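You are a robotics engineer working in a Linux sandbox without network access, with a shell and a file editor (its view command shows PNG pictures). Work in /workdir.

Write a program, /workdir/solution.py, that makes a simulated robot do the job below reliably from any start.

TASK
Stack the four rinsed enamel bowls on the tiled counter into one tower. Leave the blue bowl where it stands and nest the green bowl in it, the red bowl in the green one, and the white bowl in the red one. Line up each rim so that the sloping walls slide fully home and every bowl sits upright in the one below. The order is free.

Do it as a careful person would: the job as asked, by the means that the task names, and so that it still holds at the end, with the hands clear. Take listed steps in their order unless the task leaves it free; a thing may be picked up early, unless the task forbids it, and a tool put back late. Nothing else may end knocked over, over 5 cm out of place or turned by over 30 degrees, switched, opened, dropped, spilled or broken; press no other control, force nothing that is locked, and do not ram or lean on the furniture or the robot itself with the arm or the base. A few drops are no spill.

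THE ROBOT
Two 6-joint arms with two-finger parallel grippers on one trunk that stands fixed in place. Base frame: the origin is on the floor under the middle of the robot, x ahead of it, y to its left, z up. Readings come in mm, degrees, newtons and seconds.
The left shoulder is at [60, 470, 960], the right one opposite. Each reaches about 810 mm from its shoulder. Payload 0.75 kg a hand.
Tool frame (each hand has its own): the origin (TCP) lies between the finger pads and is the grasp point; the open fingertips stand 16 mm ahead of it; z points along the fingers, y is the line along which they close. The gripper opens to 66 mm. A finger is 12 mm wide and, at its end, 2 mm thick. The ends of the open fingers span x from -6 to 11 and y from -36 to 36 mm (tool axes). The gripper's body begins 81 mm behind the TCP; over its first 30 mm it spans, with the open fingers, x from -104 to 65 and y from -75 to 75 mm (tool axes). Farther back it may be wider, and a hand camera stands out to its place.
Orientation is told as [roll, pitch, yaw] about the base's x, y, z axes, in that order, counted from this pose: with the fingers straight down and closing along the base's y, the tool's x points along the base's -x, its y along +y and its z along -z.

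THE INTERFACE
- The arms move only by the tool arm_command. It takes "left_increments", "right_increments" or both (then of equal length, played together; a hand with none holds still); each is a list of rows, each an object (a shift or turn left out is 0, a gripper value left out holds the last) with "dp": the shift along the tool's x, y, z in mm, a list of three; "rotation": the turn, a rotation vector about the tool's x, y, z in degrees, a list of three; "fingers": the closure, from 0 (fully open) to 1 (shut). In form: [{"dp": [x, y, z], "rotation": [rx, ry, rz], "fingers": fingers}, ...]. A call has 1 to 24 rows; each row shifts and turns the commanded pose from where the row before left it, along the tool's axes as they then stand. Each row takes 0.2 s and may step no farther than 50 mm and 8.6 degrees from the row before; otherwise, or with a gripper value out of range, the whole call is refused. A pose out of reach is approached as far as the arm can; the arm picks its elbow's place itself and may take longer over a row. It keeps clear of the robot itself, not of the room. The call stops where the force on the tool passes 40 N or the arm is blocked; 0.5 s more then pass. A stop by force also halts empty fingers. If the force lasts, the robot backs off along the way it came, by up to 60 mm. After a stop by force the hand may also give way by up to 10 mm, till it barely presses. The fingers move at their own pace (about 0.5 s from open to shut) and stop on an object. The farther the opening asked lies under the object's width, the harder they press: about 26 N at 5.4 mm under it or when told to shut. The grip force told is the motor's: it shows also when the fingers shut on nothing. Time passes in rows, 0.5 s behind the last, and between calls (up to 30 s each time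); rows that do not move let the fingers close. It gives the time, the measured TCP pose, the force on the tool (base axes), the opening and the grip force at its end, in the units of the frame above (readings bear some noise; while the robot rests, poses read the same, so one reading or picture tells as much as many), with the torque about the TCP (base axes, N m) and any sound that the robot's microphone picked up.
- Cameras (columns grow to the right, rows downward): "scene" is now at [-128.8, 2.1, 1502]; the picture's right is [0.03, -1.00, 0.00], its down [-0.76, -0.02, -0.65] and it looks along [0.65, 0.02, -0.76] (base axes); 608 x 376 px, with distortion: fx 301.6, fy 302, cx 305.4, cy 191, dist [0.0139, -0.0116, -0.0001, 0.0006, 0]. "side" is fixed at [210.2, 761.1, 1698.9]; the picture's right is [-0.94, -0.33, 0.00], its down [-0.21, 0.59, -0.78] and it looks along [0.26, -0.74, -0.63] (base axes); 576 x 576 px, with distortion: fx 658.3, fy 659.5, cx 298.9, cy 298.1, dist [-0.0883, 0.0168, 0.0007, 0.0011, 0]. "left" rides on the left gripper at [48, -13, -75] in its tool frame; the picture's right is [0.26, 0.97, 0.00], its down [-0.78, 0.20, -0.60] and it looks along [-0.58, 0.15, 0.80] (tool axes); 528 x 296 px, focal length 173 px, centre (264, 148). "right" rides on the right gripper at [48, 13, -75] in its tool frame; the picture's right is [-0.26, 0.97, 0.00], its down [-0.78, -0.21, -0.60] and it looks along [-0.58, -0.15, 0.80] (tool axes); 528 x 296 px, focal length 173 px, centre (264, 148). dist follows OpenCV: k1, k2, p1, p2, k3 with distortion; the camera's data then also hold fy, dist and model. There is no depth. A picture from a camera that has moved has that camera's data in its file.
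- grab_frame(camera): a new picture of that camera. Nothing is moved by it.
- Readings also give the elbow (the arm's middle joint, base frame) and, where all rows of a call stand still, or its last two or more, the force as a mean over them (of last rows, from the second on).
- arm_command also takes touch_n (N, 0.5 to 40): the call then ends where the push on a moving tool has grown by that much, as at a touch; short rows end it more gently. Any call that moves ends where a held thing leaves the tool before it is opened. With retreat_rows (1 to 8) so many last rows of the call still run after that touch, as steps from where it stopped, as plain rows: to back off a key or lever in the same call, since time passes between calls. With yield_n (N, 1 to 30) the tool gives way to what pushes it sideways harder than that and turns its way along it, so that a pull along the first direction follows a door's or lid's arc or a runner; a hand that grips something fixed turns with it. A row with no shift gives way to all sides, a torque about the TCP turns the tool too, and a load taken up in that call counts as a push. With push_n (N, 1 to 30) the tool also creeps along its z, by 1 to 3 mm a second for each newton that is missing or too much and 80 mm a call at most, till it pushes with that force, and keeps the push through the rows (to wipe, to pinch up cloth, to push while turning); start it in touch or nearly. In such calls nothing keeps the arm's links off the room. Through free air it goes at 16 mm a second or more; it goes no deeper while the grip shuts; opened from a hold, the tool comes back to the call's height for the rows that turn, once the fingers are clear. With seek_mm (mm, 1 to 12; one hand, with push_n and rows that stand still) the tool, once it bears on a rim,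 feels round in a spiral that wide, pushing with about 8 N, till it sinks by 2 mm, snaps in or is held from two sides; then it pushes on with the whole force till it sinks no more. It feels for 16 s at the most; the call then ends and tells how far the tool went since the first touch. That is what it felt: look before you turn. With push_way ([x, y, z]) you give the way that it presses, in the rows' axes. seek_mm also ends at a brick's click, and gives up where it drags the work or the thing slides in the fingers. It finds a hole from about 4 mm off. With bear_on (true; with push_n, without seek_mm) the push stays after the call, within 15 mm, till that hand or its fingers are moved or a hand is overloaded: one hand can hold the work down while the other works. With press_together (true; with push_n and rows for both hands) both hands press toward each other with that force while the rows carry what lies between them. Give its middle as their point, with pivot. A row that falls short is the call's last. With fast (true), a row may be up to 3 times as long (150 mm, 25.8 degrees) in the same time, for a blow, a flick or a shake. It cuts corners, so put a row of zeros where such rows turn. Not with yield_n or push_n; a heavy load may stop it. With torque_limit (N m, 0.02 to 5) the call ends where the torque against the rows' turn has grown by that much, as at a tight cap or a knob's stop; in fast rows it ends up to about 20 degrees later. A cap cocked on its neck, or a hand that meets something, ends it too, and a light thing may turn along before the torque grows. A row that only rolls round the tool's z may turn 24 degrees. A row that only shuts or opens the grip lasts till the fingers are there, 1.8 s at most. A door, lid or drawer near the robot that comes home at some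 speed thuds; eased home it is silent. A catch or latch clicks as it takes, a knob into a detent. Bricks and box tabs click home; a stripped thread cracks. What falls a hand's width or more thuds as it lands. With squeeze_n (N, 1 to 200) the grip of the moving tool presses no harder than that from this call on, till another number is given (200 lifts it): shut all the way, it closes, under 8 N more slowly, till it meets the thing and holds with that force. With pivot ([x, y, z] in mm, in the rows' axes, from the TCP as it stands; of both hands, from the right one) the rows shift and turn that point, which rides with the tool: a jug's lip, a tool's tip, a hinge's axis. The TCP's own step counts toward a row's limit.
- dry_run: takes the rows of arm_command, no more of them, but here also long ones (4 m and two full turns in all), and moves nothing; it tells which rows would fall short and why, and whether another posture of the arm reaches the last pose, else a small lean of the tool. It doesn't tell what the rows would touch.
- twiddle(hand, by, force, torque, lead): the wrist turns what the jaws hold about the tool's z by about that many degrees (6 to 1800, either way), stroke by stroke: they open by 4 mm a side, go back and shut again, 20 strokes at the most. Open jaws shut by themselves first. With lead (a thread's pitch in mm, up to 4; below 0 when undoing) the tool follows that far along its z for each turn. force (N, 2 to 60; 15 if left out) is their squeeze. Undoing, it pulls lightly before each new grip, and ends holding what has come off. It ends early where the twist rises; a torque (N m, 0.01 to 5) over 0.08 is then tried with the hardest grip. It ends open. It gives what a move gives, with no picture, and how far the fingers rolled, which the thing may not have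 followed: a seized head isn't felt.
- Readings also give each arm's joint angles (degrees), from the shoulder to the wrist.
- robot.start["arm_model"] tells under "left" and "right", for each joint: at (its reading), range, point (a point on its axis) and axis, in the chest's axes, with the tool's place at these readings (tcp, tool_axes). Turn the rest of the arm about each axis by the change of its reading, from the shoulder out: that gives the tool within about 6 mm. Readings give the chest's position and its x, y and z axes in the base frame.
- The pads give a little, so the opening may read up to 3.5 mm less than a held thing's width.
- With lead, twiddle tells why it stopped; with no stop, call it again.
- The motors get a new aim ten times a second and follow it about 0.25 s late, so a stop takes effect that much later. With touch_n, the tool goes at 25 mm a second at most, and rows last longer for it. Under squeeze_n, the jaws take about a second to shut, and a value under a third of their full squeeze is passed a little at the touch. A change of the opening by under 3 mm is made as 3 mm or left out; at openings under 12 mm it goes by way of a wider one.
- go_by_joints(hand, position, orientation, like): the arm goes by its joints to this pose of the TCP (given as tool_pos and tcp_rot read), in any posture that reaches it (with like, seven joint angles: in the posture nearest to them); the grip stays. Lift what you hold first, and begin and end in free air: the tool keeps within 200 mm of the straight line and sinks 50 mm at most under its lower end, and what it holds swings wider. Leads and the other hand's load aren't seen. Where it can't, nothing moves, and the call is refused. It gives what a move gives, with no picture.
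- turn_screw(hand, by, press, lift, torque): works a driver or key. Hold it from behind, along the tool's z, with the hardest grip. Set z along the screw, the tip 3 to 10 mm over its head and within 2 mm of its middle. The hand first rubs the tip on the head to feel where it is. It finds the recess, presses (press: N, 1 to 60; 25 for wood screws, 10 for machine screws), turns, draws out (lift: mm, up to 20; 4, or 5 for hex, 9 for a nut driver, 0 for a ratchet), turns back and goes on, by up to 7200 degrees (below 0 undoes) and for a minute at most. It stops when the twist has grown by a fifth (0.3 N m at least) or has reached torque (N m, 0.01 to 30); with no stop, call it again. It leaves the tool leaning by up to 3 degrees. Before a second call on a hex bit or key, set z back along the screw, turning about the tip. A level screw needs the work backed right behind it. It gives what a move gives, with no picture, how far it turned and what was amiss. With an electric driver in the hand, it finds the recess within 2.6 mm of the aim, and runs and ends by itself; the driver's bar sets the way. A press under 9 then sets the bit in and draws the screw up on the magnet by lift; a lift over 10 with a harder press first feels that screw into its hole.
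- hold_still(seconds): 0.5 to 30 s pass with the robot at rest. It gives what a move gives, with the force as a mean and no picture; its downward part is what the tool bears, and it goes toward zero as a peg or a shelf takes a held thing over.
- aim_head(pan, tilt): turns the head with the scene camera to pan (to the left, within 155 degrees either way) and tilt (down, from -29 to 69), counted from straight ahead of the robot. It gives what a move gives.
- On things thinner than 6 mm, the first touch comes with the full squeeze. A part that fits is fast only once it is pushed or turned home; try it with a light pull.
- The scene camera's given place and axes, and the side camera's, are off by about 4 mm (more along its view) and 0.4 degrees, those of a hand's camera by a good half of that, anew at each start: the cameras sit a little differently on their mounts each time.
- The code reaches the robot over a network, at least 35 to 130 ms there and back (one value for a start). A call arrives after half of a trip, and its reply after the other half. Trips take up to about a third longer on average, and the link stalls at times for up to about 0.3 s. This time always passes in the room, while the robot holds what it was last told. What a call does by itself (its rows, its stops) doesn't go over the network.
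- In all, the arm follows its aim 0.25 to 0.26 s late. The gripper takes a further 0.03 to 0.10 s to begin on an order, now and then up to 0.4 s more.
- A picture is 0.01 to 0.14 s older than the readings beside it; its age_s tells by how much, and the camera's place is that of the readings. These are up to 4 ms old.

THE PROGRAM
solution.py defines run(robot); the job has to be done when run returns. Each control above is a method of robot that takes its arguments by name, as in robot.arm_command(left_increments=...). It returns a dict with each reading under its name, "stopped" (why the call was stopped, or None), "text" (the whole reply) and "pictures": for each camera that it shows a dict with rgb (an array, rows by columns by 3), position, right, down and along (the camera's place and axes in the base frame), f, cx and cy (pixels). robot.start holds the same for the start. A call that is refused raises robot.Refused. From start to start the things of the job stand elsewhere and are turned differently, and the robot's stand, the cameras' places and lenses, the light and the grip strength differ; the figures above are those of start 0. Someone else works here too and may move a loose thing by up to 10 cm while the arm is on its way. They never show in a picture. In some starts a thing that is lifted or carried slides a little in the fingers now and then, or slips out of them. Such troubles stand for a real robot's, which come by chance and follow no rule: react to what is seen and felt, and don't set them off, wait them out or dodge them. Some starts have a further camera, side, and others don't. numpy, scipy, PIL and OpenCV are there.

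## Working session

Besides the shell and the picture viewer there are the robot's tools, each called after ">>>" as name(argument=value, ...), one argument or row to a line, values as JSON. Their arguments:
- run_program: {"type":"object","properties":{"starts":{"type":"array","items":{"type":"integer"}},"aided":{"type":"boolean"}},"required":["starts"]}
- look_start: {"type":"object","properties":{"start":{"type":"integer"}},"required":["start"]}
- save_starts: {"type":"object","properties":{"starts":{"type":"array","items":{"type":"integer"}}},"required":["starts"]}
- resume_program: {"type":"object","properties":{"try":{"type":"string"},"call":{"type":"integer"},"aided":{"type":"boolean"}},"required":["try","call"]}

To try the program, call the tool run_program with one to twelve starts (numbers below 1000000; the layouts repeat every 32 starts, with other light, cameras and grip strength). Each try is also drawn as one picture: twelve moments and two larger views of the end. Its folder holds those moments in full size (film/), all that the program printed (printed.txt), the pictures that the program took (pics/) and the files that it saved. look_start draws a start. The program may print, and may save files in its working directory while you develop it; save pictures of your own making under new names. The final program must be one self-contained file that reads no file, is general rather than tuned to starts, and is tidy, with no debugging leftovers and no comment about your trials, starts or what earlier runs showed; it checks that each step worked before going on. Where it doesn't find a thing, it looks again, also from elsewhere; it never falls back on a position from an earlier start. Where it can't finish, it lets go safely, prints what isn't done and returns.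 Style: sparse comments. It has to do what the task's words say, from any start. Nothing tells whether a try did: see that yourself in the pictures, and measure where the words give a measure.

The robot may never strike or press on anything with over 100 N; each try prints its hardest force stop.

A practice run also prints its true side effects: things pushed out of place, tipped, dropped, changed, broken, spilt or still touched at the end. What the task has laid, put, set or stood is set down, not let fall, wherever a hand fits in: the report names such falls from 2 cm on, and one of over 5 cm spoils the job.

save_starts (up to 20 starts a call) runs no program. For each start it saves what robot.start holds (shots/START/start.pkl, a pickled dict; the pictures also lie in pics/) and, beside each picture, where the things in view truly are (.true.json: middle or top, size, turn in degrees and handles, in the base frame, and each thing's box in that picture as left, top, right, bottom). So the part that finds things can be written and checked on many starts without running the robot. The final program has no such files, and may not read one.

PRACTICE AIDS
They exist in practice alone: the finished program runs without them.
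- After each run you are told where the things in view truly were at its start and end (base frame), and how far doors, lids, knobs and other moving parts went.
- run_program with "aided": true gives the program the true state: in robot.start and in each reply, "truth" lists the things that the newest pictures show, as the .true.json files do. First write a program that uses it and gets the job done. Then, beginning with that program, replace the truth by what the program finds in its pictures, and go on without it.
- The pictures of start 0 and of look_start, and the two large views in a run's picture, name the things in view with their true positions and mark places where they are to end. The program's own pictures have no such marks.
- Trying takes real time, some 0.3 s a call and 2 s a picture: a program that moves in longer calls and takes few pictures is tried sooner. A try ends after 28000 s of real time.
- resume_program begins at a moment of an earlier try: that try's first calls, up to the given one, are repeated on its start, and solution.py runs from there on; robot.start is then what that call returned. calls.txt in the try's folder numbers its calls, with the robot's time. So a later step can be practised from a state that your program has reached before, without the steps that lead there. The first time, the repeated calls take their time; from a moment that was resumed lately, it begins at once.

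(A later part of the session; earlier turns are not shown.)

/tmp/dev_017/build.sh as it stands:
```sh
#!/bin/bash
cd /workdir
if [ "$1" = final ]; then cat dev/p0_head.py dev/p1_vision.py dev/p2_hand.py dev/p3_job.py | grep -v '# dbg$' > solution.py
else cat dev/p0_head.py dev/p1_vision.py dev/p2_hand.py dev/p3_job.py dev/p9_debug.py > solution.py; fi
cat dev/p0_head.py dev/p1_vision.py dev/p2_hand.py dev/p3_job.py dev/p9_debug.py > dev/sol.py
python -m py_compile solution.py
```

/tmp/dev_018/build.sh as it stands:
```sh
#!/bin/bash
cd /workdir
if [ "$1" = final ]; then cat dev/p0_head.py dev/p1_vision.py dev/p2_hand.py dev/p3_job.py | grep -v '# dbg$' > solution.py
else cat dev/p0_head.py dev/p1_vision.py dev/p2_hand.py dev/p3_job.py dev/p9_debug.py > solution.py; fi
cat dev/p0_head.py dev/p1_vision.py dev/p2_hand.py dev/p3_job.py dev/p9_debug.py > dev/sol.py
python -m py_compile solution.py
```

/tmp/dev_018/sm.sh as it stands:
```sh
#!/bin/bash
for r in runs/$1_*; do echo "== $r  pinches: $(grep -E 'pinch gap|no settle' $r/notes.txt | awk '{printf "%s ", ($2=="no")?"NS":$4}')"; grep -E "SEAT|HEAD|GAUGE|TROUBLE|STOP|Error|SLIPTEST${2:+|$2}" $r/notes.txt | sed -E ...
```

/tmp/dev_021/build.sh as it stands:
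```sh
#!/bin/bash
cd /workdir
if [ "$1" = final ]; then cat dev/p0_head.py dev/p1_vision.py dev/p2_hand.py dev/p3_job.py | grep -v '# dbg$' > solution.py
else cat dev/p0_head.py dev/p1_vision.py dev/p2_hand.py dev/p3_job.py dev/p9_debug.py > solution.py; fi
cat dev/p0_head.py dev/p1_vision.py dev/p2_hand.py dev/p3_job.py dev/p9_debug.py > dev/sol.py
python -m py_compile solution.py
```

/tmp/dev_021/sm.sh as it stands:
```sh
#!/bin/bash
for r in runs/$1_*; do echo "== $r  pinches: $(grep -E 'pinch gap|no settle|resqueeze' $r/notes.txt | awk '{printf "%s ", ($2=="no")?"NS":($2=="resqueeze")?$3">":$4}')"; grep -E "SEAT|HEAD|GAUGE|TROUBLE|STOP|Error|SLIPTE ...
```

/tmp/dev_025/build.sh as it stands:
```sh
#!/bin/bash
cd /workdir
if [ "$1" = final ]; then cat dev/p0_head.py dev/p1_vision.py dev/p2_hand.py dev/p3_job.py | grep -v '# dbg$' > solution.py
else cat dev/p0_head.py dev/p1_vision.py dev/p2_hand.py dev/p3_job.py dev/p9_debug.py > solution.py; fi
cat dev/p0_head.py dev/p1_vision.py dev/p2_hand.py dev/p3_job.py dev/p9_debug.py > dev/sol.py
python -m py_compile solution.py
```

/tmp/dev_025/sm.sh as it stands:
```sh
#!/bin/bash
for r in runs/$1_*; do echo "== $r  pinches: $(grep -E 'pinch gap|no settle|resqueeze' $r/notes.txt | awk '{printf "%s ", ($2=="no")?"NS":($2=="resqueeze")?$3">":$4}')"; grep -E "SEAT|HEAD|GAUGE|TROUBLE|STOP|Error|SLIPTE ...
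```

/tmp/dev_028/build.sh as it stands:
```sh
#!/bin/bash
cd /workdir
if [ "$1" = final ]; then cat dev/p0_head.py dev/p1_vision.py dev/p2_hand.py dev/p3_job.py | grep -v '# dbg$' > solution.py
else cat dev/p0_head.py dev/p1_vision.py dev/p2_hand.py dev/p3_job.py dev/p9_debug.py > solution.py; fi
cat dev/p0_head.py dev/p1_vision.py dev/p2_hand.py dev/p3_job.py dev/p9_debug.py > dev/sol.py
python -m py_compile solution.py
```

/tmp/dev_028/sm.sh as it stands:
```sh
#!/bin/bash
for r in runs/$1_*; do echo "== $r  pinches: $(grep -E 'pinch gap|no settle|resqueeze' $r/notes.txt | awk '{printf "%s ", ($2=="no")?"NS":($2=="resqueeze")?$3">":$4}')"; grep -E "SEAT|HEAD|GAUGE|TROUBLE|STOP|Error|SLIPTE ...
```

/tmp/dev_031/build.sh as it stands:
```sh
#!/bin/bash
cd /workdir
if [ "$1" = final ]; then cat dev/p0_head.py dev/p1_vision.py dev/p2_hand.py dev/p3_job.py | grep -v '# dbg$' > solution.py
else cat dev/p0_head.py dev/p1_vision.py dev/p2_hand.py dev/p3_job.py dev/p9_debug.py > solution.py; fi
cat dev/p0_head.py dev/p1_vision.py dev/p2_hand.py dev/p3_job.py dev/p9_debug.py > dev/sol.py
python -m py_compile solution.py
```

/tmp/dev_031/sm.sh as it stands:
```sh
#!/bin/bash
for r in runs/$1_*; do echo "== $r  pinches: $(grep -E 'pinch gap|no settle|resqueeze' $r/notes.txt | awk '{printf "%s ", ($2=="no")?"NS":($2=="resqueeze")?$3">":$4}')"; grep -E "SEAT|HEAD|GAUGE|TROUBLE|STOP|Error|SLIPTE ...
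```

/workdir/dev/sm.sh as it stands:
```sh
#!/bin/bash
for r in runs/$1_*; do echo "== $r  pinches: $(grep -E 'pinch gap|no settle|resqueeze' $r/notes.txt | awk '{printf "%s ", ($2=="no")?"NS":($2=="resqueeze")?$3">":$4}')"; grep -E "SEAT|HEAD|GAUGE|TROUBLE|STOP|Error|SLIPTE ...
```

>>> run_program(
  starts=[193,196,199,200,203,204,206,208,209,212,213,215],
  aided=true,
)

```text
start 193: the program ran to its end; ended at 198 s after 142 calls; force stops 0; side effects: none; picture: runs/031_start193/film.png
truly, at the start (base frame, mm): enamel bowl middle [504.0, -210.0, 951.0], turned 90.0 degrees; enamel bowl top [594.0, -34.0, 924.0], turned 4.0 degrees; enamel bowl middle [519.0, 234.0, 951.0], turned -68.0 degrees; enamel bowl top [504.0, -212.0, 924.0], turned 90.0 degrees; enamel bowl middle [525.0, -457.0, 951.0], turned 79.0 degrees; enamel bowl top [518.0, 236.0, 924.0], turned -68.0 degrees; stove oven dial middle [390.0, 657.0, 833.0], turned to 0.0 degrees (shut 0.0, open 260.0); enamel bowl middle [596.0, -34.0, 951.0], turned 4.0 degrees
truly, at the end (base frame, mm): enamel bowl middle [593.0, -36.0, 966.0], turned 127.0 degrees; enamel bowl top [594.0, -37.0, 924.0], turned 7.0 degrees; enamel bowl middle [593.0, -39.0, 981.0], turned -113.0 degrees; enamel bowl top [594.0, -37.0, 939.0], turned 127.0 degrees; enamel bowl middle [593.0, -36.0, 996.0], turned 127.0 degrees; enamel bowl top [594.0, -37.0, 954.0], turned -113.0 degrees; pink dish cloth middle [387.0, -734.0, 921.0], its own corners [[283.0, -636.0, 921.0], [287.0, -833.0, 921.0], [486.0, -829.0, 921.0], [481.0, -632.0, 921.0]], 100% lying open; stove oven dial middle [390.0, 657.0, 833.0], turned to 0.0 degrees (shut 0.0, open 260.0)
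truly, parts that move: stove oven dial turns from 0 (shut) to 260 (open) degrees: 0 at the start, 0 to 0 on the way, 0 at the end; stove front right knob turns from 0 (shut) to 160 (open) degrees: 0 at the start, 0 to 0 on the way, 0 at the end; left hot plate heat dial turns from 210 (shut) to 0 (open) degrees: 210 at the start, 210 to 210 on the way, 210 at the end; right hot plate heat dial turns from 210 (shut) to 0 (open) degrees: 210 at the start, 210 to 210 on the way, 210 at the end; blender speed dial turns from 0 (shut) to 110 (open) degrees: 0 at the start, 0 to 0 on the way, 0 at the end; dish cabinet right drawer slides from 0 (shut) to 312 (open) mm: 0 at the start, 0 to 0 on the way, 0 at the end; dish cabinet left drawer slides from 0 (shut) to 312 (open) mm: 0 at the start, 0 to 0 on the way, 0 at the end
All four bowls are nested.

start 196: the program ran to its end; ended at 156 s after 110 calls; force stops 0; side effects: none; picture: runs/031_start196/film.png
truly, at the start (base frame, mm): enamel bowl middle [499.0, -215.0, 951.0], turned 78.0 degrees; enamel bowl top [532.0, 0.0, 924.0], turned -86.0 degrees; enamel bowl middle [589.0, 256.0, 951.0], turned 125.0 degrees; enamel bowl top [499.0, -217.0, 924.0], turned 78.0 degrees; enamel bowl middle [541.0, -481.0, 951.0], turned -118.0 degrees; enamel bowl middle [532.0, -2.0, 951.0], turned -86.0 degrees; stove oven dial middle [340.0, 658.0, 833.0], turned to 0.0 degrees (shut 0.0, open 260.0); left hot plate heat dial middle [689.0, -160.0, 959.0], turned to 210.0 degrees (shut 210.0, open 0.0)
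truly, at the end (base frame, mm): enamel bowl middle [523.0, -8.0, 966.0], turned 71.0 degrees; enamel bowl top [523.0, -10.0, 924.0], turned -89.0 degrees; enamel bowl middle [522.0, -8.0, 981.0], turned 111.0 degrees; enamel bowl top [523.0, -10.0, 939.0], turned 71.0 degrees; enamel bowl middle [524.0, -12.0, 996.0], turned -49.0 degrees; enamel bowl top [523.0, -10.0, 954.0], turned 111.0 degrees; pink dish cloth middle [337.0, -734.0, 921.0], its own corners [[233.0, -636.0, 921.0], [237.0, -833.0, 921.0], [436.0, -829.0, 921.0], [431.0, -632.0, 921.0]], 100% lying open; stove oven dial middle [340.0, 658.0, 833.0], turned to 0.0 degrees (shut 0.0, open 260.0); stove front right knob middle [340.0, 814.0, 833.0], turned to 0.0 degrees (shut 0.0, open 160.0)
truly, parts that move: stove oven dial turns from 0 (shut) to 260 (open) degrees: 0 at the start, 0 to 0 on the way, 0 at the end; left hot plate heat dial turns from 210 (shut) to 0 (open) degrees: 210 at the start, 210 to 210 on the way, 210 at the end; stove front right knob turns from 0 (shut) to 160 (open) degrees: 0 at the start, 0 to 0 on the way, 0 at the end; blender speed dial turns from 0 (shut) to 110 (open) degrees: 0 at the start, 0 to 0 on the way, 0 at the end; right hot plate heat dial turns from 210 (shut) to 0 (open) degrees: 210 at the start, 210 to 210 on the way, 210 at the end; dish cabinet right drawer slides from 0 (shut) to 312 (open) mm: 0 at the start, 0 to 0 on the way, 0 at the end; dish cabinet left drawer slides from 0 (shut) to 312 (open) mm: 0 at the start, 0 to 0 on the way, 0 at the end
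All four bowls are nested.

start 199: the program ran to its end; ended at 145 s after 104 calls; force stops 0; side effects: none; picture: runs/031_start199/film.png
truly, at the start (base frame, mm): enamel bowl middle [404.0, -203.0, 951.0], turned -78.0 degrees; enamel bowl top [484.0, 16.0, 924.0], turned 18.0 degrees; enamel bowl middle [545.0, 239.0, 951.0], turned 165.0 degrees; enamel bowl top [404.0, -201.0, 924.0], turned -78.0 degrees; enamel bowl middle [510.0, -506.0, 951.0], turned -105.0 degrees; enamel bowl top [547.0, 239.0, 924.0], turned 165.0 degrees; enamel bowl middle [486.0, 17.0, 951.0], turned 18.0 degrees; stove oven dial middle [290.0, 657.0, 833.0], turned to 0.0 degrees (shut 0.0, open 260.0); left hot plate heat dial middle [639.0, -160.0, 959.0], turned to 210.0 degrees (shut 210.0, open 0.0); right hot plate heat dial middle [638.0, -380.0, 959.0], turned to 210.0 degrees (shut 210.0, open 0.0)
truly, at the end (base frame, mm): enamel bowl middle [484.0, 16.0, 966.0], turned -63.0 degrees; enamel bowl top [483.0, 18.0, 924.0], turned 18.0 degrees; enamel bowl middle [482.0, 20.0, 981.0], turned 137.0 degrees; enamel bowl top [483.0, 18.0, 939.0], turned -63.0 degrees; enamel bowl middle [484.0, 16.0, 996.0], turned -62.0 degrees; enamel bowl top [483.0, 18.0, 954.0], turned 137.0 degrees; pink dish cloth middle [287.0, -734.0, 921.0], its own corners [[183.0, -636.0, 921.0], [187.0, -833.0, 921.0], [386.0, -829.0, 921.0], [381.0, -632.0, 921.0]], 100% lying open; stove oven dial middle [290.0, 657.0, 833.0], turned to 0.0 degrees (shut 0.0, open 260.0); right hot plate heat dial middle [638.0, -380.0, 959.0], turned to 210.0 degrees (shut 210.0, open 0.0)
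truly, parts that move: stove oven dial turns from 0 (shut) to 260 (open) degrees: 0 at the start, 0 to 0 on the way, 0 at the end; left hot plate heat dial turns from 210 (shut) to 0 (open) degrees: 210 at the start, 210 to 210 on the way, 210 at the end; right hot plate heat dial turns from 210 (shut) to 0 (open) degrees: 210 at the start, 210 to 210 on the way, 210 at the end; stove front right knob turns from 0 (shut) to 160 (open) degrees: 0 at the start, 0 to 0 on the way, 0 at the end; blender speed dial turns from 0 (shut) to 110 (open) degrees: 0 at the start, 0 to 0 on the way, 0 at the end; dish cabinet right drawer slides from 0 (shut) to 312 (open) mm: 0 at the start, 0 to 0 on the way, 0 at the end; dish cabinet left drawer slides from 0 (shut) to 312 (open) mm: 0 at the start, 0 to 0 on the way, 0 at the end
All four bowls are nested.

start 200: the program ran to its end; ended at 180 s after 132 calls; force stops 0; side effects: none; picture: runs/031_start200/film.png
truly, at the start (base frame, mm): enamel bowl middle [593.0, -211.0, 951.0], turned -81.0 degrees; enamel bowl top [492.0, 28.0, 924.0], turned 2.0 degrees; enamel bowl middle [559.0, 233.0, 951.0], turned 104.0 degrees; enamel bowl top [593.0, -209.0, 924.0], turned -81.0 degrees; enamel bowl middle [631.0, -451.0, 951.0], turned 100.0 degrees; enamel bowl top [560.0, 231.0, 924.0], turned 104.0 degrees; enamel bowl middle [494.0, 28.0, 951.0], turned 2.0 degrees
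truly, at the end (base frame, mm): enamel bowl middle [502.0, 33.0, 966.0], turned -73.0 degrees; enamel bowl top [501.0, 35.0, 924.0], turned 7.0 degrees; enamel bowl middle [501.0, 37.0, 981.0], turned 87.0 degrees; enamel bowl top [501.0, 35.0, 939.0], turned -73.0 degrees; enamel bowl middle [500.0, 37.0, 997.0], turned 127.0 degrees; enamel bowl top [501.0, 35.0, 954.0], turned 87.0 degrees; pink dish cloth middle [387.0, -734.0, 921.0], its own corners [[283.0, -636.0, 921.0], [287.0, -833.0, 921.0], [486.0, -829.0, 921.0], [481.0, -632.0, 921.0]], 100% lying open; stove oven dial middle [390.0, 658.0, 833.0], turned to 0.0 degrees (shut 0.0, open 260.0); stove front right knob middle [390.0, 814.0, 833.0], turned to 0.0 degrees (shut 0.0, open 160.0)
truly, parts that move: stove oven dial turns from 0 (shut) to 260 (open) degrees: 0 at the start, 0 to 0 on the way, 0 at the end; stove front right knob turns from 0 (shut) to 160 (open) degrees: 0 at the start, 0 to 0 on the way, 0 at the end; left hot plate heat dial turns from 210 (shut) to 0 (open) degrees: 210 at the start, 210 to 210 on the way, 210 at the end; blender speed dial turns from 0 (shut) to 110 (open) degrees: 0 at the start, 0 to 0 on the way, 0 at the end; right hot plate heat dial turns from 210 (shut) to 0 (open) degrees: 210 at the start, 210 to 210 on the way, 210 at the end; dish cabinet left drawer slides from 0 (shut) to 312 (open) mm: 0 at the start, 0 to 0 on the way, 0 at the end; dish cabinet right drawer slides from 0 (shut) to 312 (open) mm: 0 at the start, 0 to 0 on the way, 0 at the end
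All four bowls are nested.

start 203: the program ran to its end; ended at 184 s after 136 calls; force stops 0; side effects: none; picture: runs/031_start203/film.png
truly, at the start (base frame, mm): enamel bowl middle [625.0, -197.0, 951.0], turned 164.0 degrees; enamel bowl top [495.0, 16.0, 924.0], turned -18.0 degrees; enamel bowl middle [556.0, 228.0, 951.0], turned 68.0 degrees; enamel bowl top [627.0, -197.0, 924.0], turned 164.0 degrees; enamel bowl middle [618.0, -405.0, 951.0], turned -106.0 degrees; enamel bowl top [555.0, 226.0, 924.0], turned 68.0 degrees; pink dish cloth middle [387.0, -734.0, 921.0], its own corners [[283.0, -636.0, 921.0], [287.0, -833.0, 921.0], [486.0, -829.0, 921.0], [481.0, -632.0, 921.0]], 100% lying open; stove oven dial middle [390.0, 657.0, 833.0], turned to 0.0 degrees (shut 0.0, open 260.0)
truly, at the end (base frame, mm): enamel bowl middle [501.0, 24.0, 966.0], turned 176.0 degrees; enamel bowl top [504.0, 24.0, 924.0], turned -24.0 degrees; enamel bowl middle [505.0, 26.0, 981.0], turned 56.0 degrees; enamel bowl top [504.0, 24.0, 939.0], turned 176.0 degrees; enamel bowl middle [505.0, 22.0, 998.0], turned -64.0 degrees; enamel bowl top [504.0, 24.0, 954.0], turned 56.0 degrees; pink dish cloth middle [387.0, -734.0, 921.0], its own corners [[283.0, -636.0, 921.0], [287.0, -833.0, 921.0], [486.0, -829.0, 921.0], [481.0, -632.0, 921.0]], 100% lying open; stove oven dial middle [390.0, 657.0, 833.0], turned to 0.0 degrees (shut 0.0, open 260.0); stove front right knob middle [391.0, 814.0, 833.0], turned to 0.0 degrees (shut 0.0, open 160.0)
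truly, parts that move: stove oven dial turns from 0 (shut) to 260 (open) degrees: 0 at the start, 0 to 0 on the way, 0 at the end; stove front right knob turns from 0 (shut) to 160 (open) degrees: 0 at the start, 0 to 0 on the way, 0 at the end; left hot plate heat dial turns from 210 (shut) to 0 (open) degrees: 210 at the start, 210 to 210 on the way, 210 at the end; blender speed dial turns from 0 (shut) to 110 (open) degrees: 0 at the start, 0 to 0 on the way, 0 at the end; right hot plate heat dial turns from 210 (shut) to 0 (open) degrees: 210 at the start, 210 to 210 on the way, 210 at the end; dish cabinet right drawer slides from 0 (shut) to 312 (open) mm: 0 at the start, 0 to 0 on the way, 0 at the end; dish cabinet left drawer slides from 0 (shut) to 312 (open) mm: 0 at the start, 0 to 0 on the way, 0 at the end
All four bowls are nested.

start 204: the program ran to its end; ended at 181 s after 137 calls; force stops 0; side effects: none; picture: runs/031_start204/film.png
truly, at the start (base frame, mm): enamel bowl middle [569.0, -189.0, 951.0], turned -85.0 degrees; enamel bowl top [560.0, 7.0, 924.0], turned -126.0 degrees; enamel bowl middle [620.0, 299.0, 951.0], turned -2.0 degrees; enamel bowl top [569.0, -187.0, 924.0], turned -85.0 degrees; enamel bowl middle [605.0, -443.0, 951.0], turned -40.0 degrees; enamel bowl top [618.0, 299.0, 924.0], turned -2.0 degrees; pink dish cloth middle [437.0, -734.0, 921.0], its own corners [[333.0, -636.0, 921.0], [337.0, -833.0, 921.0], [536.0, -829.0, 921.0], [531.0, -632.0, 921.0]], 100% lying open; enamel bowl middle [559.0, 5.0, 951.0], turned -126.0 degrees
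truly, at the end (base frame, mm): enamel bowl middle [558.0, -12.0, 966.0], turned -76.0 degrees; enamel bowl top [557.0, -9.0, 924.0], turned -116.0 degrees; enamel bowl middle [558.0, -12.0, 981.0], turned -76.0 degrees; enamel bowl top [557.0, -9.0, 939.0], turned -76.0 degrees; enamel bowl middle [560.0, -9.0, 996.0], turned 4.0 degrees; enamel bowl top [557.0, -9.0, 954.0], turned -76.0 degrees; pink dish cloth middle [437.0, -734.0, 921.0], its own corners [[333.0, -636.0, 921.0], [337.0, -833.0, 921.0], [536.0, -829.0, 921.0], [531.0, -632.0, 921.0]], 100% lying open; stove oven dial middle [440.0, 658.0, 833.0], turned to 0.0 degrees (shut 0.0, open 260.0); stove front right knob middle [440.0, 814.0, 833.0], turned to 0.0 degrees (shut 0.0, open 160.0)
truly, parts that move: stove oven dial turns from 0 (shut) to 260 (open) degrees: 0 at the start, 0 to 0 on the way, 0 at the end; stove front right knob turns from 0 (shut) to 160 (open) degrees: 0 at the start, 0 to 0 on the way, 0 at the end; left hot plate heat dial turns from 210 (shut) to 0 (open) degrees: 210 at the start, 210 to 210 on the way, 210 at the end; blender speed dial turns from 0 (shut) to 110 (open) degrees: 0 at the start, 0 to 0 on the way, 0 at the end; right hot plate heat dial turns from 210 (shut) to 0 (open) degrees: 210 at the start, 210 to 210 on the way, 210 at the end; dish cabinet right drawer slides from 0 (shut) to 312 (open) mm: 0 at the start, 0 to 0 on the way, 0 at the end; dish cabinet left drawer slides from 0 (shut) to 312 (open) mm: 0 at the start, 0 to 0 on the way, 0 at the end
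Setback: the white bowl slid in the fingers.
All four bowls are nested.

start 206: the program ran to its end; ended at 189 s after 131 calls; force stops 0; side effects: none; picture: runs/031_start206/film.png
truly, at the start (base frame, mm): enamel bowl middle [450.0, -223.0, 951.0], turned -88.0 degrees; enamel bowl top [469.0, 73.0, 924.0], turned 102.0 degrees; enamel bowl middle [525.0, 270.0, 951.0], turned -82.0 degrees; enamel bowl top [450.0, -221.0, 924.0], turned -88.0 degrees; enamel bowl middle [394.0, -406.0, 951.0], turned 85.0 degrees; enamel bowl top [525.0, 272.0, 924.0], turned -82.0 degrees; enamel bowl middle [469.0, 75.0, 951.0], turned 102.0 degrees; stove oven dial middle [290.0, 657.0, 833.0], turned to 0.0 degrees (shut 0.0, open 260.0); left hot plate heat dial middle [639.0, -160.0, 959.0], turned to 210.0 degrees (shut 210.0, open 0.0)
truly, at the end (base frame, mm): enamel bowl middle [463.0, 78.0, 966.0], turned -58.0 degrees; enamel bowl top [462.0, 80.0, 924.0], turned 102.0 degrees; enamel bowl middle [462.0, 77.0, 981.0], turned -98.0 degrees; enamel bowl top [462.0, 80.0, 939.0], turned -58.0 degrees; enamel bowl middle [461.0, 82.0, 998.0], turned 142.0 degrees; enamel bowl top [462.0, 80.0, 954.0], turned -98.0 degrees; pink dish cloth middle [287.0, -734.0, 921.0], its own corners [[183.0, -636.0, 921.0], [187.0, -833.0, 921.0], [386.0, -829.0, 921.0], [381.0, -632.0, 921.0]], 100% lying open; stove oven dial middle [290.0, 657.0, 833.0], turned to 0.0 degrees (shut 0.0, open 260.0); stove front right knob middle [291.0, 814.0, 833.0], turned to 0.0 degrees (shut 0.0, open 160.0); right hot plate heat dial middle [638.0, -380.0, 959.0], turned to 210.0 degrees (shut 210.0, open 0.0)
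truly, parts that move: stove oven dial turns from 0 (shut) to 260 (open) degrees: 0 at the start, 0 to 0 on the way, 0 at the end; left hot plate heat dial turns from 210 (shut) to 0 (open) degrees: 210 at the start, 210 to 210 on the way, 210 at the end; right hot plate heat dial turns from 210 (shut) to 0 (open) degrees: 210 at the start, 210 to 210 on the way, 210 at the end; stove front right knob turns from 0 (shut) to 160 (open) degrees: 0 at the start, 0 to 0 on the way, 0 at the end; blender speed dial turns from 0 (shut) to 110 (open) degrees: 0 at the start, 0 to 0 on the way, 0 at the end; dish cabinet left drawer slides from 0 (shut) to 312 (open) mm: 0 at the start, 0 to 0 on the way, 0 at the end; dish cabinet right drawer slides from 0 (shut) to 312 (open) mm: 0 at the start, 0 to 0 on the way, 0 at the end
Setback: stopped in row 6 (right hand): the held thing left the tool; the commanded pose is now the measured one.
All four bowls are nested.

start 208: the program ran to its end; ended at 171 s after 128 calls; force stops 0; side effects: none; picture: runs/031_start208/film.png
truly, at the start (base frame, mm): enamel bowl middle [584.0, -212.0, 951.0], turned 170.0 degrees; enamel bowl top [542.0, -10.0, 924.0], turned 61.0 degrees; enamel bowl middle [457.0, 321.0, 951.0], turned -20.0 degrees; enamel bowl top [586.0, -212.0, 924.0], turned 170.0 degrees; enamel bowl middle [486.0, -433.0, 951.0], turned 160.0 degrees; enamel bowl top [455.0, 322.0, 924.0], turned -20.0 degrees; enamel bowl middle [543.0, -8.0, 951.0], turned 61.0 degrees; left hot plate heat dial middle [689.0, -160.0, 959.0], turned to 210.0 degrees (shut 210.0, open 0.0)
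truly, at the end (base frame, mm): enamel bowl middle [539.0, -4.0, 966.0], turned 171.0 degrees; enamel bowl top [541.0, -4.0, 924.0], turned 51.0 degrees; enamel bowl middle [542.0, -7.0, 981.0], turned -69.0 degrees; enamel bowl top [541.0, -4.0, 939.0], turned 171.0 degrees; enamel bowl middle [539.0, -6.0, 996.0], turned -149.0 degrees; enamel bowl top [541.0, -4.0, 954.0], turned -69.0 degrees; pink dish cloth middle [337.0, -734.0, 921.0], its own corners [[233.0, -636.0, 921.0], [237.0, -833.0, 921.0], [436.0, -829.0, 921.0], [431.0, -632.0, 921.0]], 100% lying open; stove oven dial middle [340.0, 658.0, 833.0], turned to 0.0 degrees (shut 0.0, open 260.0); stove front right knob middle [340.0, 814.0, 833.0], turned to 0.0 degrees (shut 0.0, open 160.0)
truly, parts that move: left hot plate heat dial turns from 210 (shut) to 0 (open) degrees: 210 at the start, 210 to 210 on the way, 210 at the end; stove oven dial turns from 0 (shut) to 260 (open) degrees: 0 at the start, 0 to 0 on the way, 0 at the end; stove front right knob turns from 0 (shut) to 160 (open) degrees: 0 at the start, 0 to 0 on the way, 0 at the end; blender speed dial turns from 0 (shut) to 110 (open) degrees: 0 at the start, 0 to 0 on the way, 0 at the end; right hot plate heat dial turns from 210 (shut) to 0 (open) degrees: 210 at the start, 210 to 210 on the way, 210 at the end; dish cabinet right drawer slides from 0 (shut) to 312 (open) mm: 0 at the start, 0 to 0 on the way, 0 at the end; dish cabinet left drawer slides from 0 (shut) to 312 (open) mm: 0 at the start, 0 to 0 on the way, 0 at the end
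All four bowls are nested.

start 209: the program ran to its end; ended at 216 s after 168 calls; force stops 0; side effects: none; picture: runs/031_start209/film.png
truly, at the start (base frame, mm): enamel bowl middle [522.0, -200.0, 951.0], turned 32.0 degrees; enamel bowl top [641.0, 76.0, 924.0], turned -87.0 degrees; enamel bowl middle [604.0, 309.0, 951.0], turned 112.0 degrees; enamel bowl top [520.0, -201.0, 924.0], turned 32.0 degrees; enamel bowl middle [540.0, -433.0, 951.0], turned 17.0 degrees; enamel bowl top [605.0, 307.0, 924.0], turned 112.0 degrees; enamel bowl middle [641.0, 74.0, 951.0], turned -87.0 degrees
truly, at the end (base frame, mm): enamel bowl middle [633.0, 87.0, 966.0], turned 80.0 degrees; enamel bowl top [632.0, 84.0, 924.0], turned -80.0 degrees; enamel bowl middle [633.0, 87.0, 981.0], turned 80.0 degrees; enamel bowl top [632.0, 84.0, 939.0], turned 80.0 degrees; enamel bowl middle [633.0, 87.0, 996.0], turned 80.0 degrees; enamel bowl top [632.0, 84.0, 954.0], turned 80.0 degrees; pink dish cloth middle [387.0, -734.0, 921.0], its own corners [[283.0, -636.0, 921.0], [287.0, -833.0, 921.0], [486.0, -829.0, 921.0], [481.0, -632.0, 921.0]], 100% lying open; stove oven dial middle [390.0, 658.0, 833.0], turned to 0.0 degrees (shut 0.0, open 260.0); stove front right knob middle [390.0, 814.0, 833.0], turned to 0.0 degrees (shut 0.0, open 160.0)
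truly, parts that move: stove oven dial turns from 0 (shut) to 260 (open) degrees: 0 at the start, 0 to 0 on the way, 0 at the end; stove front right knob turns from 0 (shut) to 160 (open) degrees: 0 at the start, 0 to 0 on the way, 0 at the end; left hot plate heat dial turns from 210 (shut) to 0 (open) degrees: 210 at the start, 210 to 210 on the way, 210 at the end; right hot plate heat dial turns from 210 (shut) to 0 (open) degrees: 210 at the start, 210 to 210 on the way, 210 at the end; dish cabinet right drawer slides from 0 (shut) to 312 (open) mm: 0 at the start, 0 to 0 on the way, 0 at the end; blender speed dial turns from 0 (shut) to 110 (open) degrees: 0 at the start, 0 to 0 on the way, 0 at the end; dish cabinet left drawer slides from 0 (shut) to 312 (open) mm: 0 at the start, 0 to 0 on the way, 0 at the end
All four bowls are nested.

start 212: the program ran to its end; ended at 204 s after 155 calls; force stops 0; side effects: none; picture: runs/031_start212/film.png
truly, at the start (base frame, mm): enamel bowl middle [507.0, -316.0, 951.0], turned -6.0 degrees; enamel bowl top [522.0, 40.0, 924.0], turned -103.0 degrees; enamel bowl middle [460.0, 291.0, 951.0], turned -126.0 degrees; enamel bowl top [505.0, -316.0, 924.0], turned -6.0 degrees; enamel bowl middle [513.0, -516.0, 951.0], turned -2.0 degrees; enamel bowl top [461.0, 293.0, 924.0], turned -126.0 degrees; stove oven dial middle [290.0, 658.0, 833.0], turned to 0.0 degrees (shut 0.0, open 260.0); enamel bowl middle [521.0, 38.0, 951.0], turned -103.0 degrees; left hot plate heat dial middle [639.0, -160.0, 959.0], turned to 210.0 degrees (shut 210.0, open 0.0); right hot plate heat dial middle [639.0, -380.0, 959.0], turned to 210.0 degrees (shut 210.0, open 0.0)
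truly, at the end (base frame, mm): enamel bowl middle [530.0, 50.0, 966.0], turned 56.0 degrees; enamel bowl top [529.0, 48.0, 924.0], turned -104.0 degrees; enamel bowl middle [527.0, 47.0, 981.0], turned -144.0 degrees; enamel bowl top [529.0, 48.0, 939.0], turned 56.0 degrees; enamel bowl middle [530.0, 50.0, 997.0], turned 56.0 degrees; enamel bowl top [529.0, 48.0, 954.0], turned -144.0 degrees; pink dish cloth middle [287.0, -734.0, 921.0], its own corners [[183.0, -636.0, 921.0], [187.0, -833.0, 921.0], [386.0, -829.0, 921.0], [381.0, -632.0, 921.0]], 100% lying open; stove oven dial middle [290.0, 658.0, 833.0], turned to 0.0 degrees (shut 0.0, open 260.0); stove front right knob middle [290.0, 814.0, 833.0], turned to 0.0 degrees (shut 0.0, open 160.0); right hot plate heat dial middle [639.0, -380.0, 959.0], turned to 210.0 degrees (shut 210.0, open 0.0)
truly, parts that move: stove oven dial turns from 0 (shut) to 260 (open) degrees: 0 at the start, 0 to 0 on the way, 0 at the end; left hot plate heat dial turns from 210 (shut) to 0 (open) degrees: 210 at the start, 210 to 210 on the way, 210 at the end; right hot plate heat dial turns from 210 (shut) to 0 (open) degrees: 210 at the start, 210 to 210 on the way, 210 at the end; stove front right knob turns from 0 (shut) to 160 (open) degrees: 0 at the start, 0 to 0 on the way, 0 at the end; blender speed dial turns from 0 (shut) to 110 (open) degrees: 0 at the start, 0 to 0 on the way, 0 at the end; dish cabinet right drawer slides from 0 (shut) to 312 (open) mm: 0 at the start, 0 to 0 on the way, 0 at the end; dish cabinet left drawer slides from 0 (shut) to 312 (open) mm: 0 at the start, 0 to 0 on the way, 0 at the end
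All four bowls are nested.

start 213: the program ran to its end; ended at 197 s after 144 calls; force stops 0; side effects: none; picture: runs/031_start213/film.png
truly, at the start (base frame, mm): enamel bowl middle [415.0, -186.0, 951.0], turned -10.0 degrees; enamel bowl top [512.0, 40.0, 924.0], turned 109.0 degrees; enamel bowl middle [405.0, 255.0, 951.0], turned -22.0 degrees; enamel bowl top [413.0, -186.0, 924.0], turned -10.0 degrees; enamel bowl middle [491.0, -493.0, 951.0], turned -149.0 degrees; enamel bowl top [403.0, 256.0, 924.0], turned -22.0 degrees; enamel bowl middle [511.0, 42.0, 951.0], turned 109.0 degrees; left hot plate heat dial middle [639.0, -160.0, 959.0], turned to 210.0 degrees (shut 210.0, open 0.0); blender speed dial middle [662.0, 150.0, 975.0], turned to 0.0 degrees (shut 0.0, open 110.0)
truly, at the end (base frame, mm): enamel bowl middle [513.0, 36.0, 966.0], turned 6.0 degrees; enamel bowl top [511.0, 36.0, 924.0], turned 86.0 degrees; enamel bowl middle [513.0, 35.0, 981.0], turned -34.0 degrees; enamel bowl top [511.0, 36.0, 939.0], turned 6.0 degrees; enamel bowl middle [510.0, 34.0, 997.0], turned -114.0 degrees; enamel bowl top [511.0, 36.0, 955.0], turned -34.0 degrees; pink dish cloth middle [287.0, -734.0, 921.0], its own corners [[183.0, -636.0, 921.0], [187.0, -833.0, 921.0], [386.0, -829.0, 921.0], [381.0, -632.0, 921.0]], 100% lying open; stove oven dial middle [290.0, 657.0, 833.0], turned to 0.0 degrees (shut 0.0, open 260.0); stove front right knob middle [291.0, 814.0, 833.0], turned to 0.0 degrees (shut 0.0, open 160.0); right hot plate heat dial middle [638.0, -380.0, 959.0], turned to 210.0 degrees (shut 210.0, open 0.0)
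truly, parts that move: left hot plate heat dial turns from 210 (shut) to 0 (open) degrees: 210 at the start, 210 to 210 on the way, 210 at the end; blender speed dial turns from 0 (shut) to 110 (open) degrees: 0 at the start, 0 to 0 on the way, 0 at the end; right hot plate heat dial turns from 210 (shut) to 0 (open) degrees: 210 at the start, 210 to 210 on the way, 210 at the end; stove oven dial turns from 0 (shut) to 260 (open) degrees: 0 at the start, 0 to 0 on the way, 0 at the end; stove front right knob turns from 0 (shut) to 160 (open) degrees: 0 at the start, 0 to 0 on the way, 0 at the end; dish cabinet right drawer slides from 0 (shut) to 312 (open) mm: 0 at the start, 0 to 0 on the way, 0 at the end; dish cabinet left drawer slides from 0 (shut) to 312 (open) mm: 0 at the start, 0 to 0 on the way, 0 at the end
All four bowls are nested.

start 215: the program ran to its end; ended at 200 s after 153 calls; force stops 0; side effects: none; picture: runs/031_start215/film.png
truly, at the start (base frame, mm): enamel bowl middle [601.0, -206.0, 951.0], turned 78.0 degrees; enamel bowl top [577.0, 17.0, 924.0], turned -37.0 degrees; enamel bowl middle [566.0, 233.0, 951.0], turned 120.0 degrees; enamel bowl top [601.0, -208.0, 924.0], turned 78.0 degrees; enamel bowl middle [504.0, -478.0, 951.0], turned -172.0 degrees; enamel bowl top [567.0, 231.0, 924.0], turned 120.0 degrees; stove oven dial middle [390.0, 607.0, 833.0], turned to 0.0 degrees (shut 0.0, open 260.0); enamel bowl middle [579.0, 16.0, 951.0], turned -37.0 degrees
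truly, at the end (base frame, mm): enamel bowl middle [575.0, 52.0, 966.0], turned 142.0 degrees; enamel bowl top [577.0, 51.0, 924.0], turned -18.0 degrees; enamel bowl middle [576.0, 53.0, 981.0], turned 102.0 degrees; enamel bowl top [577.0, 51.0, 939.0], turned 142.0 degrees; enamel bowl middle [576.0, 49.0, 996.0], turned -98.0 degrees; enamel bowl top [577.0, 51.0, 954.0], turned 102.0 degrees; stove oven dial middle [390.0, 607.0, 833.0], turned to 0.0 degrees (shut 0.0, open 260.0); pink dish cloth middle [387.0, -784.0, 921.0], its own corners [[283.0, -686.0, 921.0], [287.0, -883.0, 921.0], [486.0, -879.0, 921.0], [481.0, -682.0, 921.0]], 100% lying open; stove front right knob middle [390.0, 764.0, 833.0], turned to 0.0 degrees (shut 0.0, open 160.0)
truly, parts that move: stove oven dial turns from 0 (shut) to 260 (open) degrees: 0 at the start, 0 to 0 on the way, 0 at the end; stove front right knob turns from 0 (shut) to 160 (open) degrees: 0 at the start, 0 to 0 on the way, 0 at the end; left hot plate heat dial turns from 210 (shut) to 0 (open) degrees: 210 at the start, 210 to 210 on the way, 210 at the end; blender speed dial turns from 0 (shut) to 110 (open) degrees: 0 at the start, 0 to 0 on the way, 0 at the end; dish cabinet left drawer slides from 0 (shut) to 312 (open) mm: 0 at the start, 0 to 0 on the way, 0 at the end; right hot plate heat dial turns from 210 (shut) to 0 (open) degrees: 210 at the start, 210 to 210 on the way, 210 at the end; dish cabinet right drawer slides from 0 (shut) to 312 (open) mm: 0 at the start, 0 to 0 on the way, 0 at the end
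Setback: stopped in row 6 (right hand): the held thing left the tool; the commanded pose is now the measured one.
All four bowls are nested.
```

```bash
cd /workdir && dev/sm.sh 031 | grep -A14 -E "start213|start215" | cut -c1-190; grep -v -E 'survey' runs/031_start215/notes.txt | grep -B12 -A8 STOP | cut -c1-200
```

```text
== runs/031_start213  pinches: 7.8 3.3 6.7 5.5 3.3 3.0 
 44.0 SEAT green az 94 [1.7 -0.4 0.8] tilt 1.1 [-0. -1.1] give [-0.3 -1.3]  TRUE (508,37,981 t0 y16) (509,37,996 t1 y16)
 56.9 GAUGE green 14 rise 0.0 tilt 1.8 [-0.6 -1.7] TRUE (508,37,981 t0 y16) (509,36,996 t0 y16)
106.6 SEAT red az -106 [2.4 3.7 15.4] tilt 3.7 [1.3 3.5] give [-1.8 1.8]  TRUE (509,36,983 t3 y18) (509,36,998 t3 y18) (509,36,1016 t7 y19)
115.7 SEAT red az -86 [3. 4.5 23.2] tilt 5.7 [-0.7 5.7] give [-2.3 1.9]  TRUE (511,39,982 t2 y18) (511,39,997 t2 y18) (511,38,1029 t9 y38)
124.5 SEAT red az -76 [3.5 3.5 17. ] tilt 0.9 [-0.1 0.9] give [-2.6 1.6]  TRUE (512,40,982 t2 y17) (512,40,997 t2 y17) (511,40,1024 t4 y8)
136.4 GAUGE red 35 rise 1.2 tilt 2.2 [0.6 -2.1] TRUE (511,40,981 t0 y16) (512,39,996 t0 y16) (512,40,1012 t1 y16)
172.0 SEAT white az 84 [-0.9 0.5 5.3] tilt 3.1 [-2.4 -2.1] give [-0.9 -1.7]  TRUE (508,38,981 t1 y7) (508,38,996 t1 y7) (508,37,1012 t2 y7) (508,38,1029 t4 y7)
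179.0 SEAT white az 84 [3.1 -0. 4. ] tilt 1.2 [-0.2 1.2] give [-1.1 -1.5]  TRUE (512,37,981 t1 y7) (512,37,996 t1 y7) (511,37,1012 t1 y7) (512,36,1028 t1 y7)
192.4 GAUGE white 49 rise -0.3 tilt 1.0 [-0.1 -1. ] TRUE (511,36,981 t0 y6) (511,36,996 t0 y6) (511,36,1011 t0 y6) (511,36,1027 t0 y6)
== runs/031_start215  pinches: 4.2 3.6 3.3 3.6 7.2 7.2 3.3 
 37.0 STOP [577.3 -65.8 1092.2] 0.0 15.3 [-10.4, -10.1, -7.4]
 37.0 TROUBLE stopped in row 6 (right hand): the held thing left the tool; the commanded pose is now the measured one
 73.4 SEAT green az 101 [0.5 1. 4.6] tilt 2.0 [-1.6 -1.2] give [-1. -1.5]  TRUE (577,35,981 t0 y21) (578,35,997 t1 y21)
 86.3 GAUGE green 21 rise 3.7 tilt 3.3 [-2.1 -2.5] TRUE (578,35,981 t0 y21) (578,35,996 t0 y21)
116.8 SEAT red az -98 [1.8 1.7 -0.9] tilt 0.6 [0.5 -0.3] give [-1. 0.4]  TRUE (575,45,981 t0 y26) (574,45,996 t0 y26) (575,45,1011 t0 y26)
129.4 GAUGE red 34 rise 1.9 tilt 1.4 [0.9 -1.1] TRUE (575,45,981 t0 y26) (574,45,996 t0 y26) (575,45,1011 t0 y26)
182.7 SEAT white az 102 [0.7 4.7 1.2] tilt 2.3 [-0.5 -2.2] give [-1.4 -1.4]  TRUE (577,51,981 t0 y22) (577,51,996 t0 y22) (576,51,1011 t0 y22) (576,51,1027 t2 y22)
195.6 GAUGE white 51 rise 1.5 tilt 0.6 [0.2 -0.6] TRUE (577,51,981 t0 y22) (577,51,996 t0 y22) (576,51,1011 t0 y22) (576,51,1026 t0 y22)
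 16.9   look 2 green vs guess [6.1 5.2 0.6] n [-0.4 -0.6] sup 84 tipdepth -53.7 gap 39.9 | vs true [-2.6  5.8  0.6] tilt 0 yaw 38.0
 18.8   look 3 green vs guess [-0.7  0.3 -0.3] n [ 0.1 -0.1] sup 63 tipdepth 6.2 gap 39.9 | vs true [-3.8  5.5 -0.6] tilt 0 yaw 38.0
 20.0 grip green az 72 miss [ 1.6 -0.6 -0.6] d 443 J [-50.5  31.8 -87.9]
 21.4 pinch gap 4.2
 26.0   look 4 green vs guess [ 2.4  2.8 -4.2] n [-0.3  0.5] sup 75 tipdepth -55.4 gap 40.2 | vs true [-2.5  5.3 -4.8] tilt 0 yaw 38.0
 27.9   look 5 green vs guess [-0.2 -0.3 -0.1] n [ 0.3 -0. ] sup 72 tipdepth 6.5 gap 40.2 | vs true [-2.9  5.6 -4.7] tilt 0 yaw 38.0
 28.9 grip green az 48 miss [ 0.7 -0.1  0.8] d 484 J [-51.4  59.3 -68.6]
 30.1 pinch gap 3.6
 31.4   look 6 green vs guess [-3.4  8.8 -3.1] n [2.2 2.3] sup 45 tipdepth 10.7 gap 3.6 | vs true [-0.7  6.7 -4.6] tilt 4 yaw 7.0
 31.4 tower check 0.00
 32.8   look 8 green vs guess [-0.7  0.4  0.8] n [2.2 1.2] sup 46 tipdepth 11.5 gap 3.6 | vs true [-1.8  6.6 -3.3] tilt 4 yaw 15.0
 34.3   look 9 green vs guess [-0.1 -0.4  0.5] n [2.6 1.4] sup 44 tipdepth 12.2 gap 3.6 | vs true [-1.4  6.6 -2.1] tilt 4 yaw 15.0
 37.0 STOP [ 577.3  -65.8 1092.2] 0.0 15.3 [-10.4, -10.1, -7.4]
 37.0 TROUBLE stopped in row 6 (right hand): the held thing left the tool; the commanded pose is now the measured one
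 45.2 plans ['0.8', '115.0'] 2 -1.0
 45.2 PLAN green right lean 48 dist 702 relay None front 422.0
 49.1   look 11 blue vs guess [15.  19.   4.2] n [ 1.7 -2.6] sup 39 tipdepth -67.7 gap 66.0 | vs true [-3.5 13.9  4.2] tilt 0 yaw 11.0
 52.9   look 12 green vs guess [7.3 8.3 4.3] n [-2.2 -1.8] sup 80 tipdepth -55.7 gap 39.9 | vs true [-2.3  6.9  4.3] tilt 0 yaw 2.0
 54.9   look 13 green vs guess [-0.9  0.1  0.6] n [ 1.3 -0.3] sup 66 tipdepth 6.4 gap 39.9 | vs true [-5.8  5.   2.1] tilt 0 yaw 2.0
 60.5 grip green az 89 miss [-1.1  0.6 -1.4] d 456 J [ -39.6   25.6 -105.7]
 61.7 pinch gap 3.3
```

```bash
cd /workdir && cat > dev/t_yaw.py <<'EOF'
import glob,re,sys,numpy as np
rows=[]; tot=[]
for f in sorted(glob.glob('runs/0[23]*/notes.txt')):
    n=int(f.split('/')[1][:3])
    if n<20 or n in (27,28,29,30): continue
    L=open(f).read().split('\n')
    if any('SLIPTEST' in l for l in L): continue
    y0=None; hand=None; seats=[]; T=0; p0=None; last=None
    for l in L:
        if y0 is None:
            m=re.search(r'look \d+ blue .* yaw ([\d.]+)',l)
            if m: y0=float(m.group(1)); yl=y0
        m=re.search(r'PLAN (\w+) (\w+)',l)
        if m: hand=m.group(2); seats=[]
        if 'SEAT' in l and 'RESEAT' not in l:
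            m=re.search(r'az (-?\d+) .*TRUE \((\d+),(-?\d+),\d+ t\d+ y(\d+)\)',l)
            if m and y0 is not None:
                y=int(m.group(4)); d=(y-yl+20)%40-20; yl=y; T+=d; seats.append((int(m.group(1)),d))
        if 'GAUGE' in l:
            m=re.search(r'GAUGE (\w+).*TRUE \((\d+),(-?\d+),\d+ t\d+ y(\d+)\)',l)
            if m and y0 is not None:
                y=int(m.group(4)); d=(y-yl+20)%40-20; yl=y; T+=d
                rows.append((f.split('/')[1],m.group(1),hand,sum(s[1] for s in seats),d,seats))
    tot.append((T,f.split('/')[1]))
t=np.array([a for a,_ in tot]); print(len(t),'mean %.1f sd %.1f'%(t.mean(),t.std()), sorted(tot)[:5], sorted(tot)[-5:])
for c in ('green','red','white'):
    for h in ('right','left'):
        a=np.array([(r[3],r[4]) for r in rows if r[1]==c and r[2]==h])
        if len(a): print(c,h,len(a),'seat mean %.1f sd %.1f'%(a[:,0].mean(),a[:,0].std()),'release mean %.1f sd %.1f'%(a[:,1].mean(),a[:,1].std()), 'max',np.abs(a.sum(1)).max())
for r in rows:
    if abs(r[3]+r[4])>=12: print(r)
EOF
python dev/t_yaw.py
```

```text
63 mean 1.0 sd 7.7 [(-23.0, '031_start213'), (-13.0, '020_start64'), (-13.0, '021_start82'), (-12.0, '021_start80'), (-10.0, '031_start208')] [(11.0, '025_start137'), (15.0, '022_start101'), (16.0, '020_start72'), (17.0, '026_start163'), (19.0, '031_start215')]
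green right 51 seat mean 1.5 sd 7.1 release mean -0.5 sd 1.3 max 18.0
green left 17 seat mean 1.5 sd 6.3 release mean -0.1 sd 0.4 max 14.0
red right 1 seat mean 0.0 sd 0.0 release mean -1.0 sd 0.0 max 1
red left 64 seat mean -0.1 sd 2.8 release mean 0.0 sd 1.5 max 10
white right 48 seat mean 0.6 sd 2.7 release mean -0.5 sd 1.8 max 10
white left 18 seat mean -0.8 sd 1.3 release mean 0.2 sd 0.7 max 4
('020_start72', 'green', 'right', 15.0, 0, [(94, 15.0)])
('021_start82', 'green', 'left', -14.0, 0, [(-86, -14.0)])
('022_start115', 'green', 'right', 13.0, 0, [(88, 2.0), (108, 8), (88, -1), (108, 16), (78, -10), (78, -2)])
('026_start163', 'green', 'right', 16.0, 0, [(89, 16.0)])
('031_start213', 'green', 'right', -13.0, 0, [(94, -13.0)])
('031_start215', 'green', 'right', 18.0, 0, [(101, 18.0)])
```

```bash
cd /workdir && dev/build.sh final && wc solution.py && grep -n -i -E "dbg|debug|TRUTH|LOG\b|open\(|pickle" solution.py; python -m pyflakes solution.py 2>&1 | head; awk 'length>110' solution.py; python - <<'EOF'
import ast,re
s=open('/workdir/solution.py').read(); t=ast.parse(s)
names=set()
for n in ast.walk(t):
    if isinstance(n,(ast.FunctionDef,ast.ClassDef)): names.add(n.name)
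for n in t.body:
    if isinstance(n,ast.Assign): names.update(x.id for x in n.targets)
for n in ast.walk(t):
    if isinstance(n,ast.Attribute) and isinstance(n.ctx,ast.Store): names.add(n.attr)
for k in sorted(names):
    if len(re.findall(r'\b'+k+r'\b',s))<2: print('unused',k)
# unused locals
for f in ast.walk(t):
    if isinstance(f,ast.FunctionDef):
        st={n.id for n in ast.walk(f) if isinstance(n,ast.Name) and isinstance(n.ctx,ast.Store)}|{a.arg for a in f.args.args}
        ld={n.id for n in ast.walk(f) if isinstance(n,ast.Name) and isinstance(n.ctx,ast.Load)}
        u=st-ld-{'_','self'}
        if u: print(f.name,u)
EOF
grep -n -B1 -A1 -E '^$' solution.py | grep -c . ; python - <<'EOF'
s=open('/workdir/solution.py').read()
import re
print([s[:m.start()].count('\n') for m in re.finditer(r'\n{4,}',s)])
EOF
```

```text
  925  5479 44450 solution.py
115:        log = np.log(self.rgb + 8)
116:        r, b = log[..., 0] - log[..., 1], log[..., 2] - log[..., 1]
python3.13: No module named pyflakes
            return hand.grip_pose(rim, azimuth, np.clip(wall - 6, 8, GRIP_DEPTH - 2 * ramp(hand.lean, 50, 56)))
            hand.move(*(hand.carry_pose(centre + shift + rise * UP, azimuth + twist, slant if rise < 40 else UP)
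unused run
434
[298]
```

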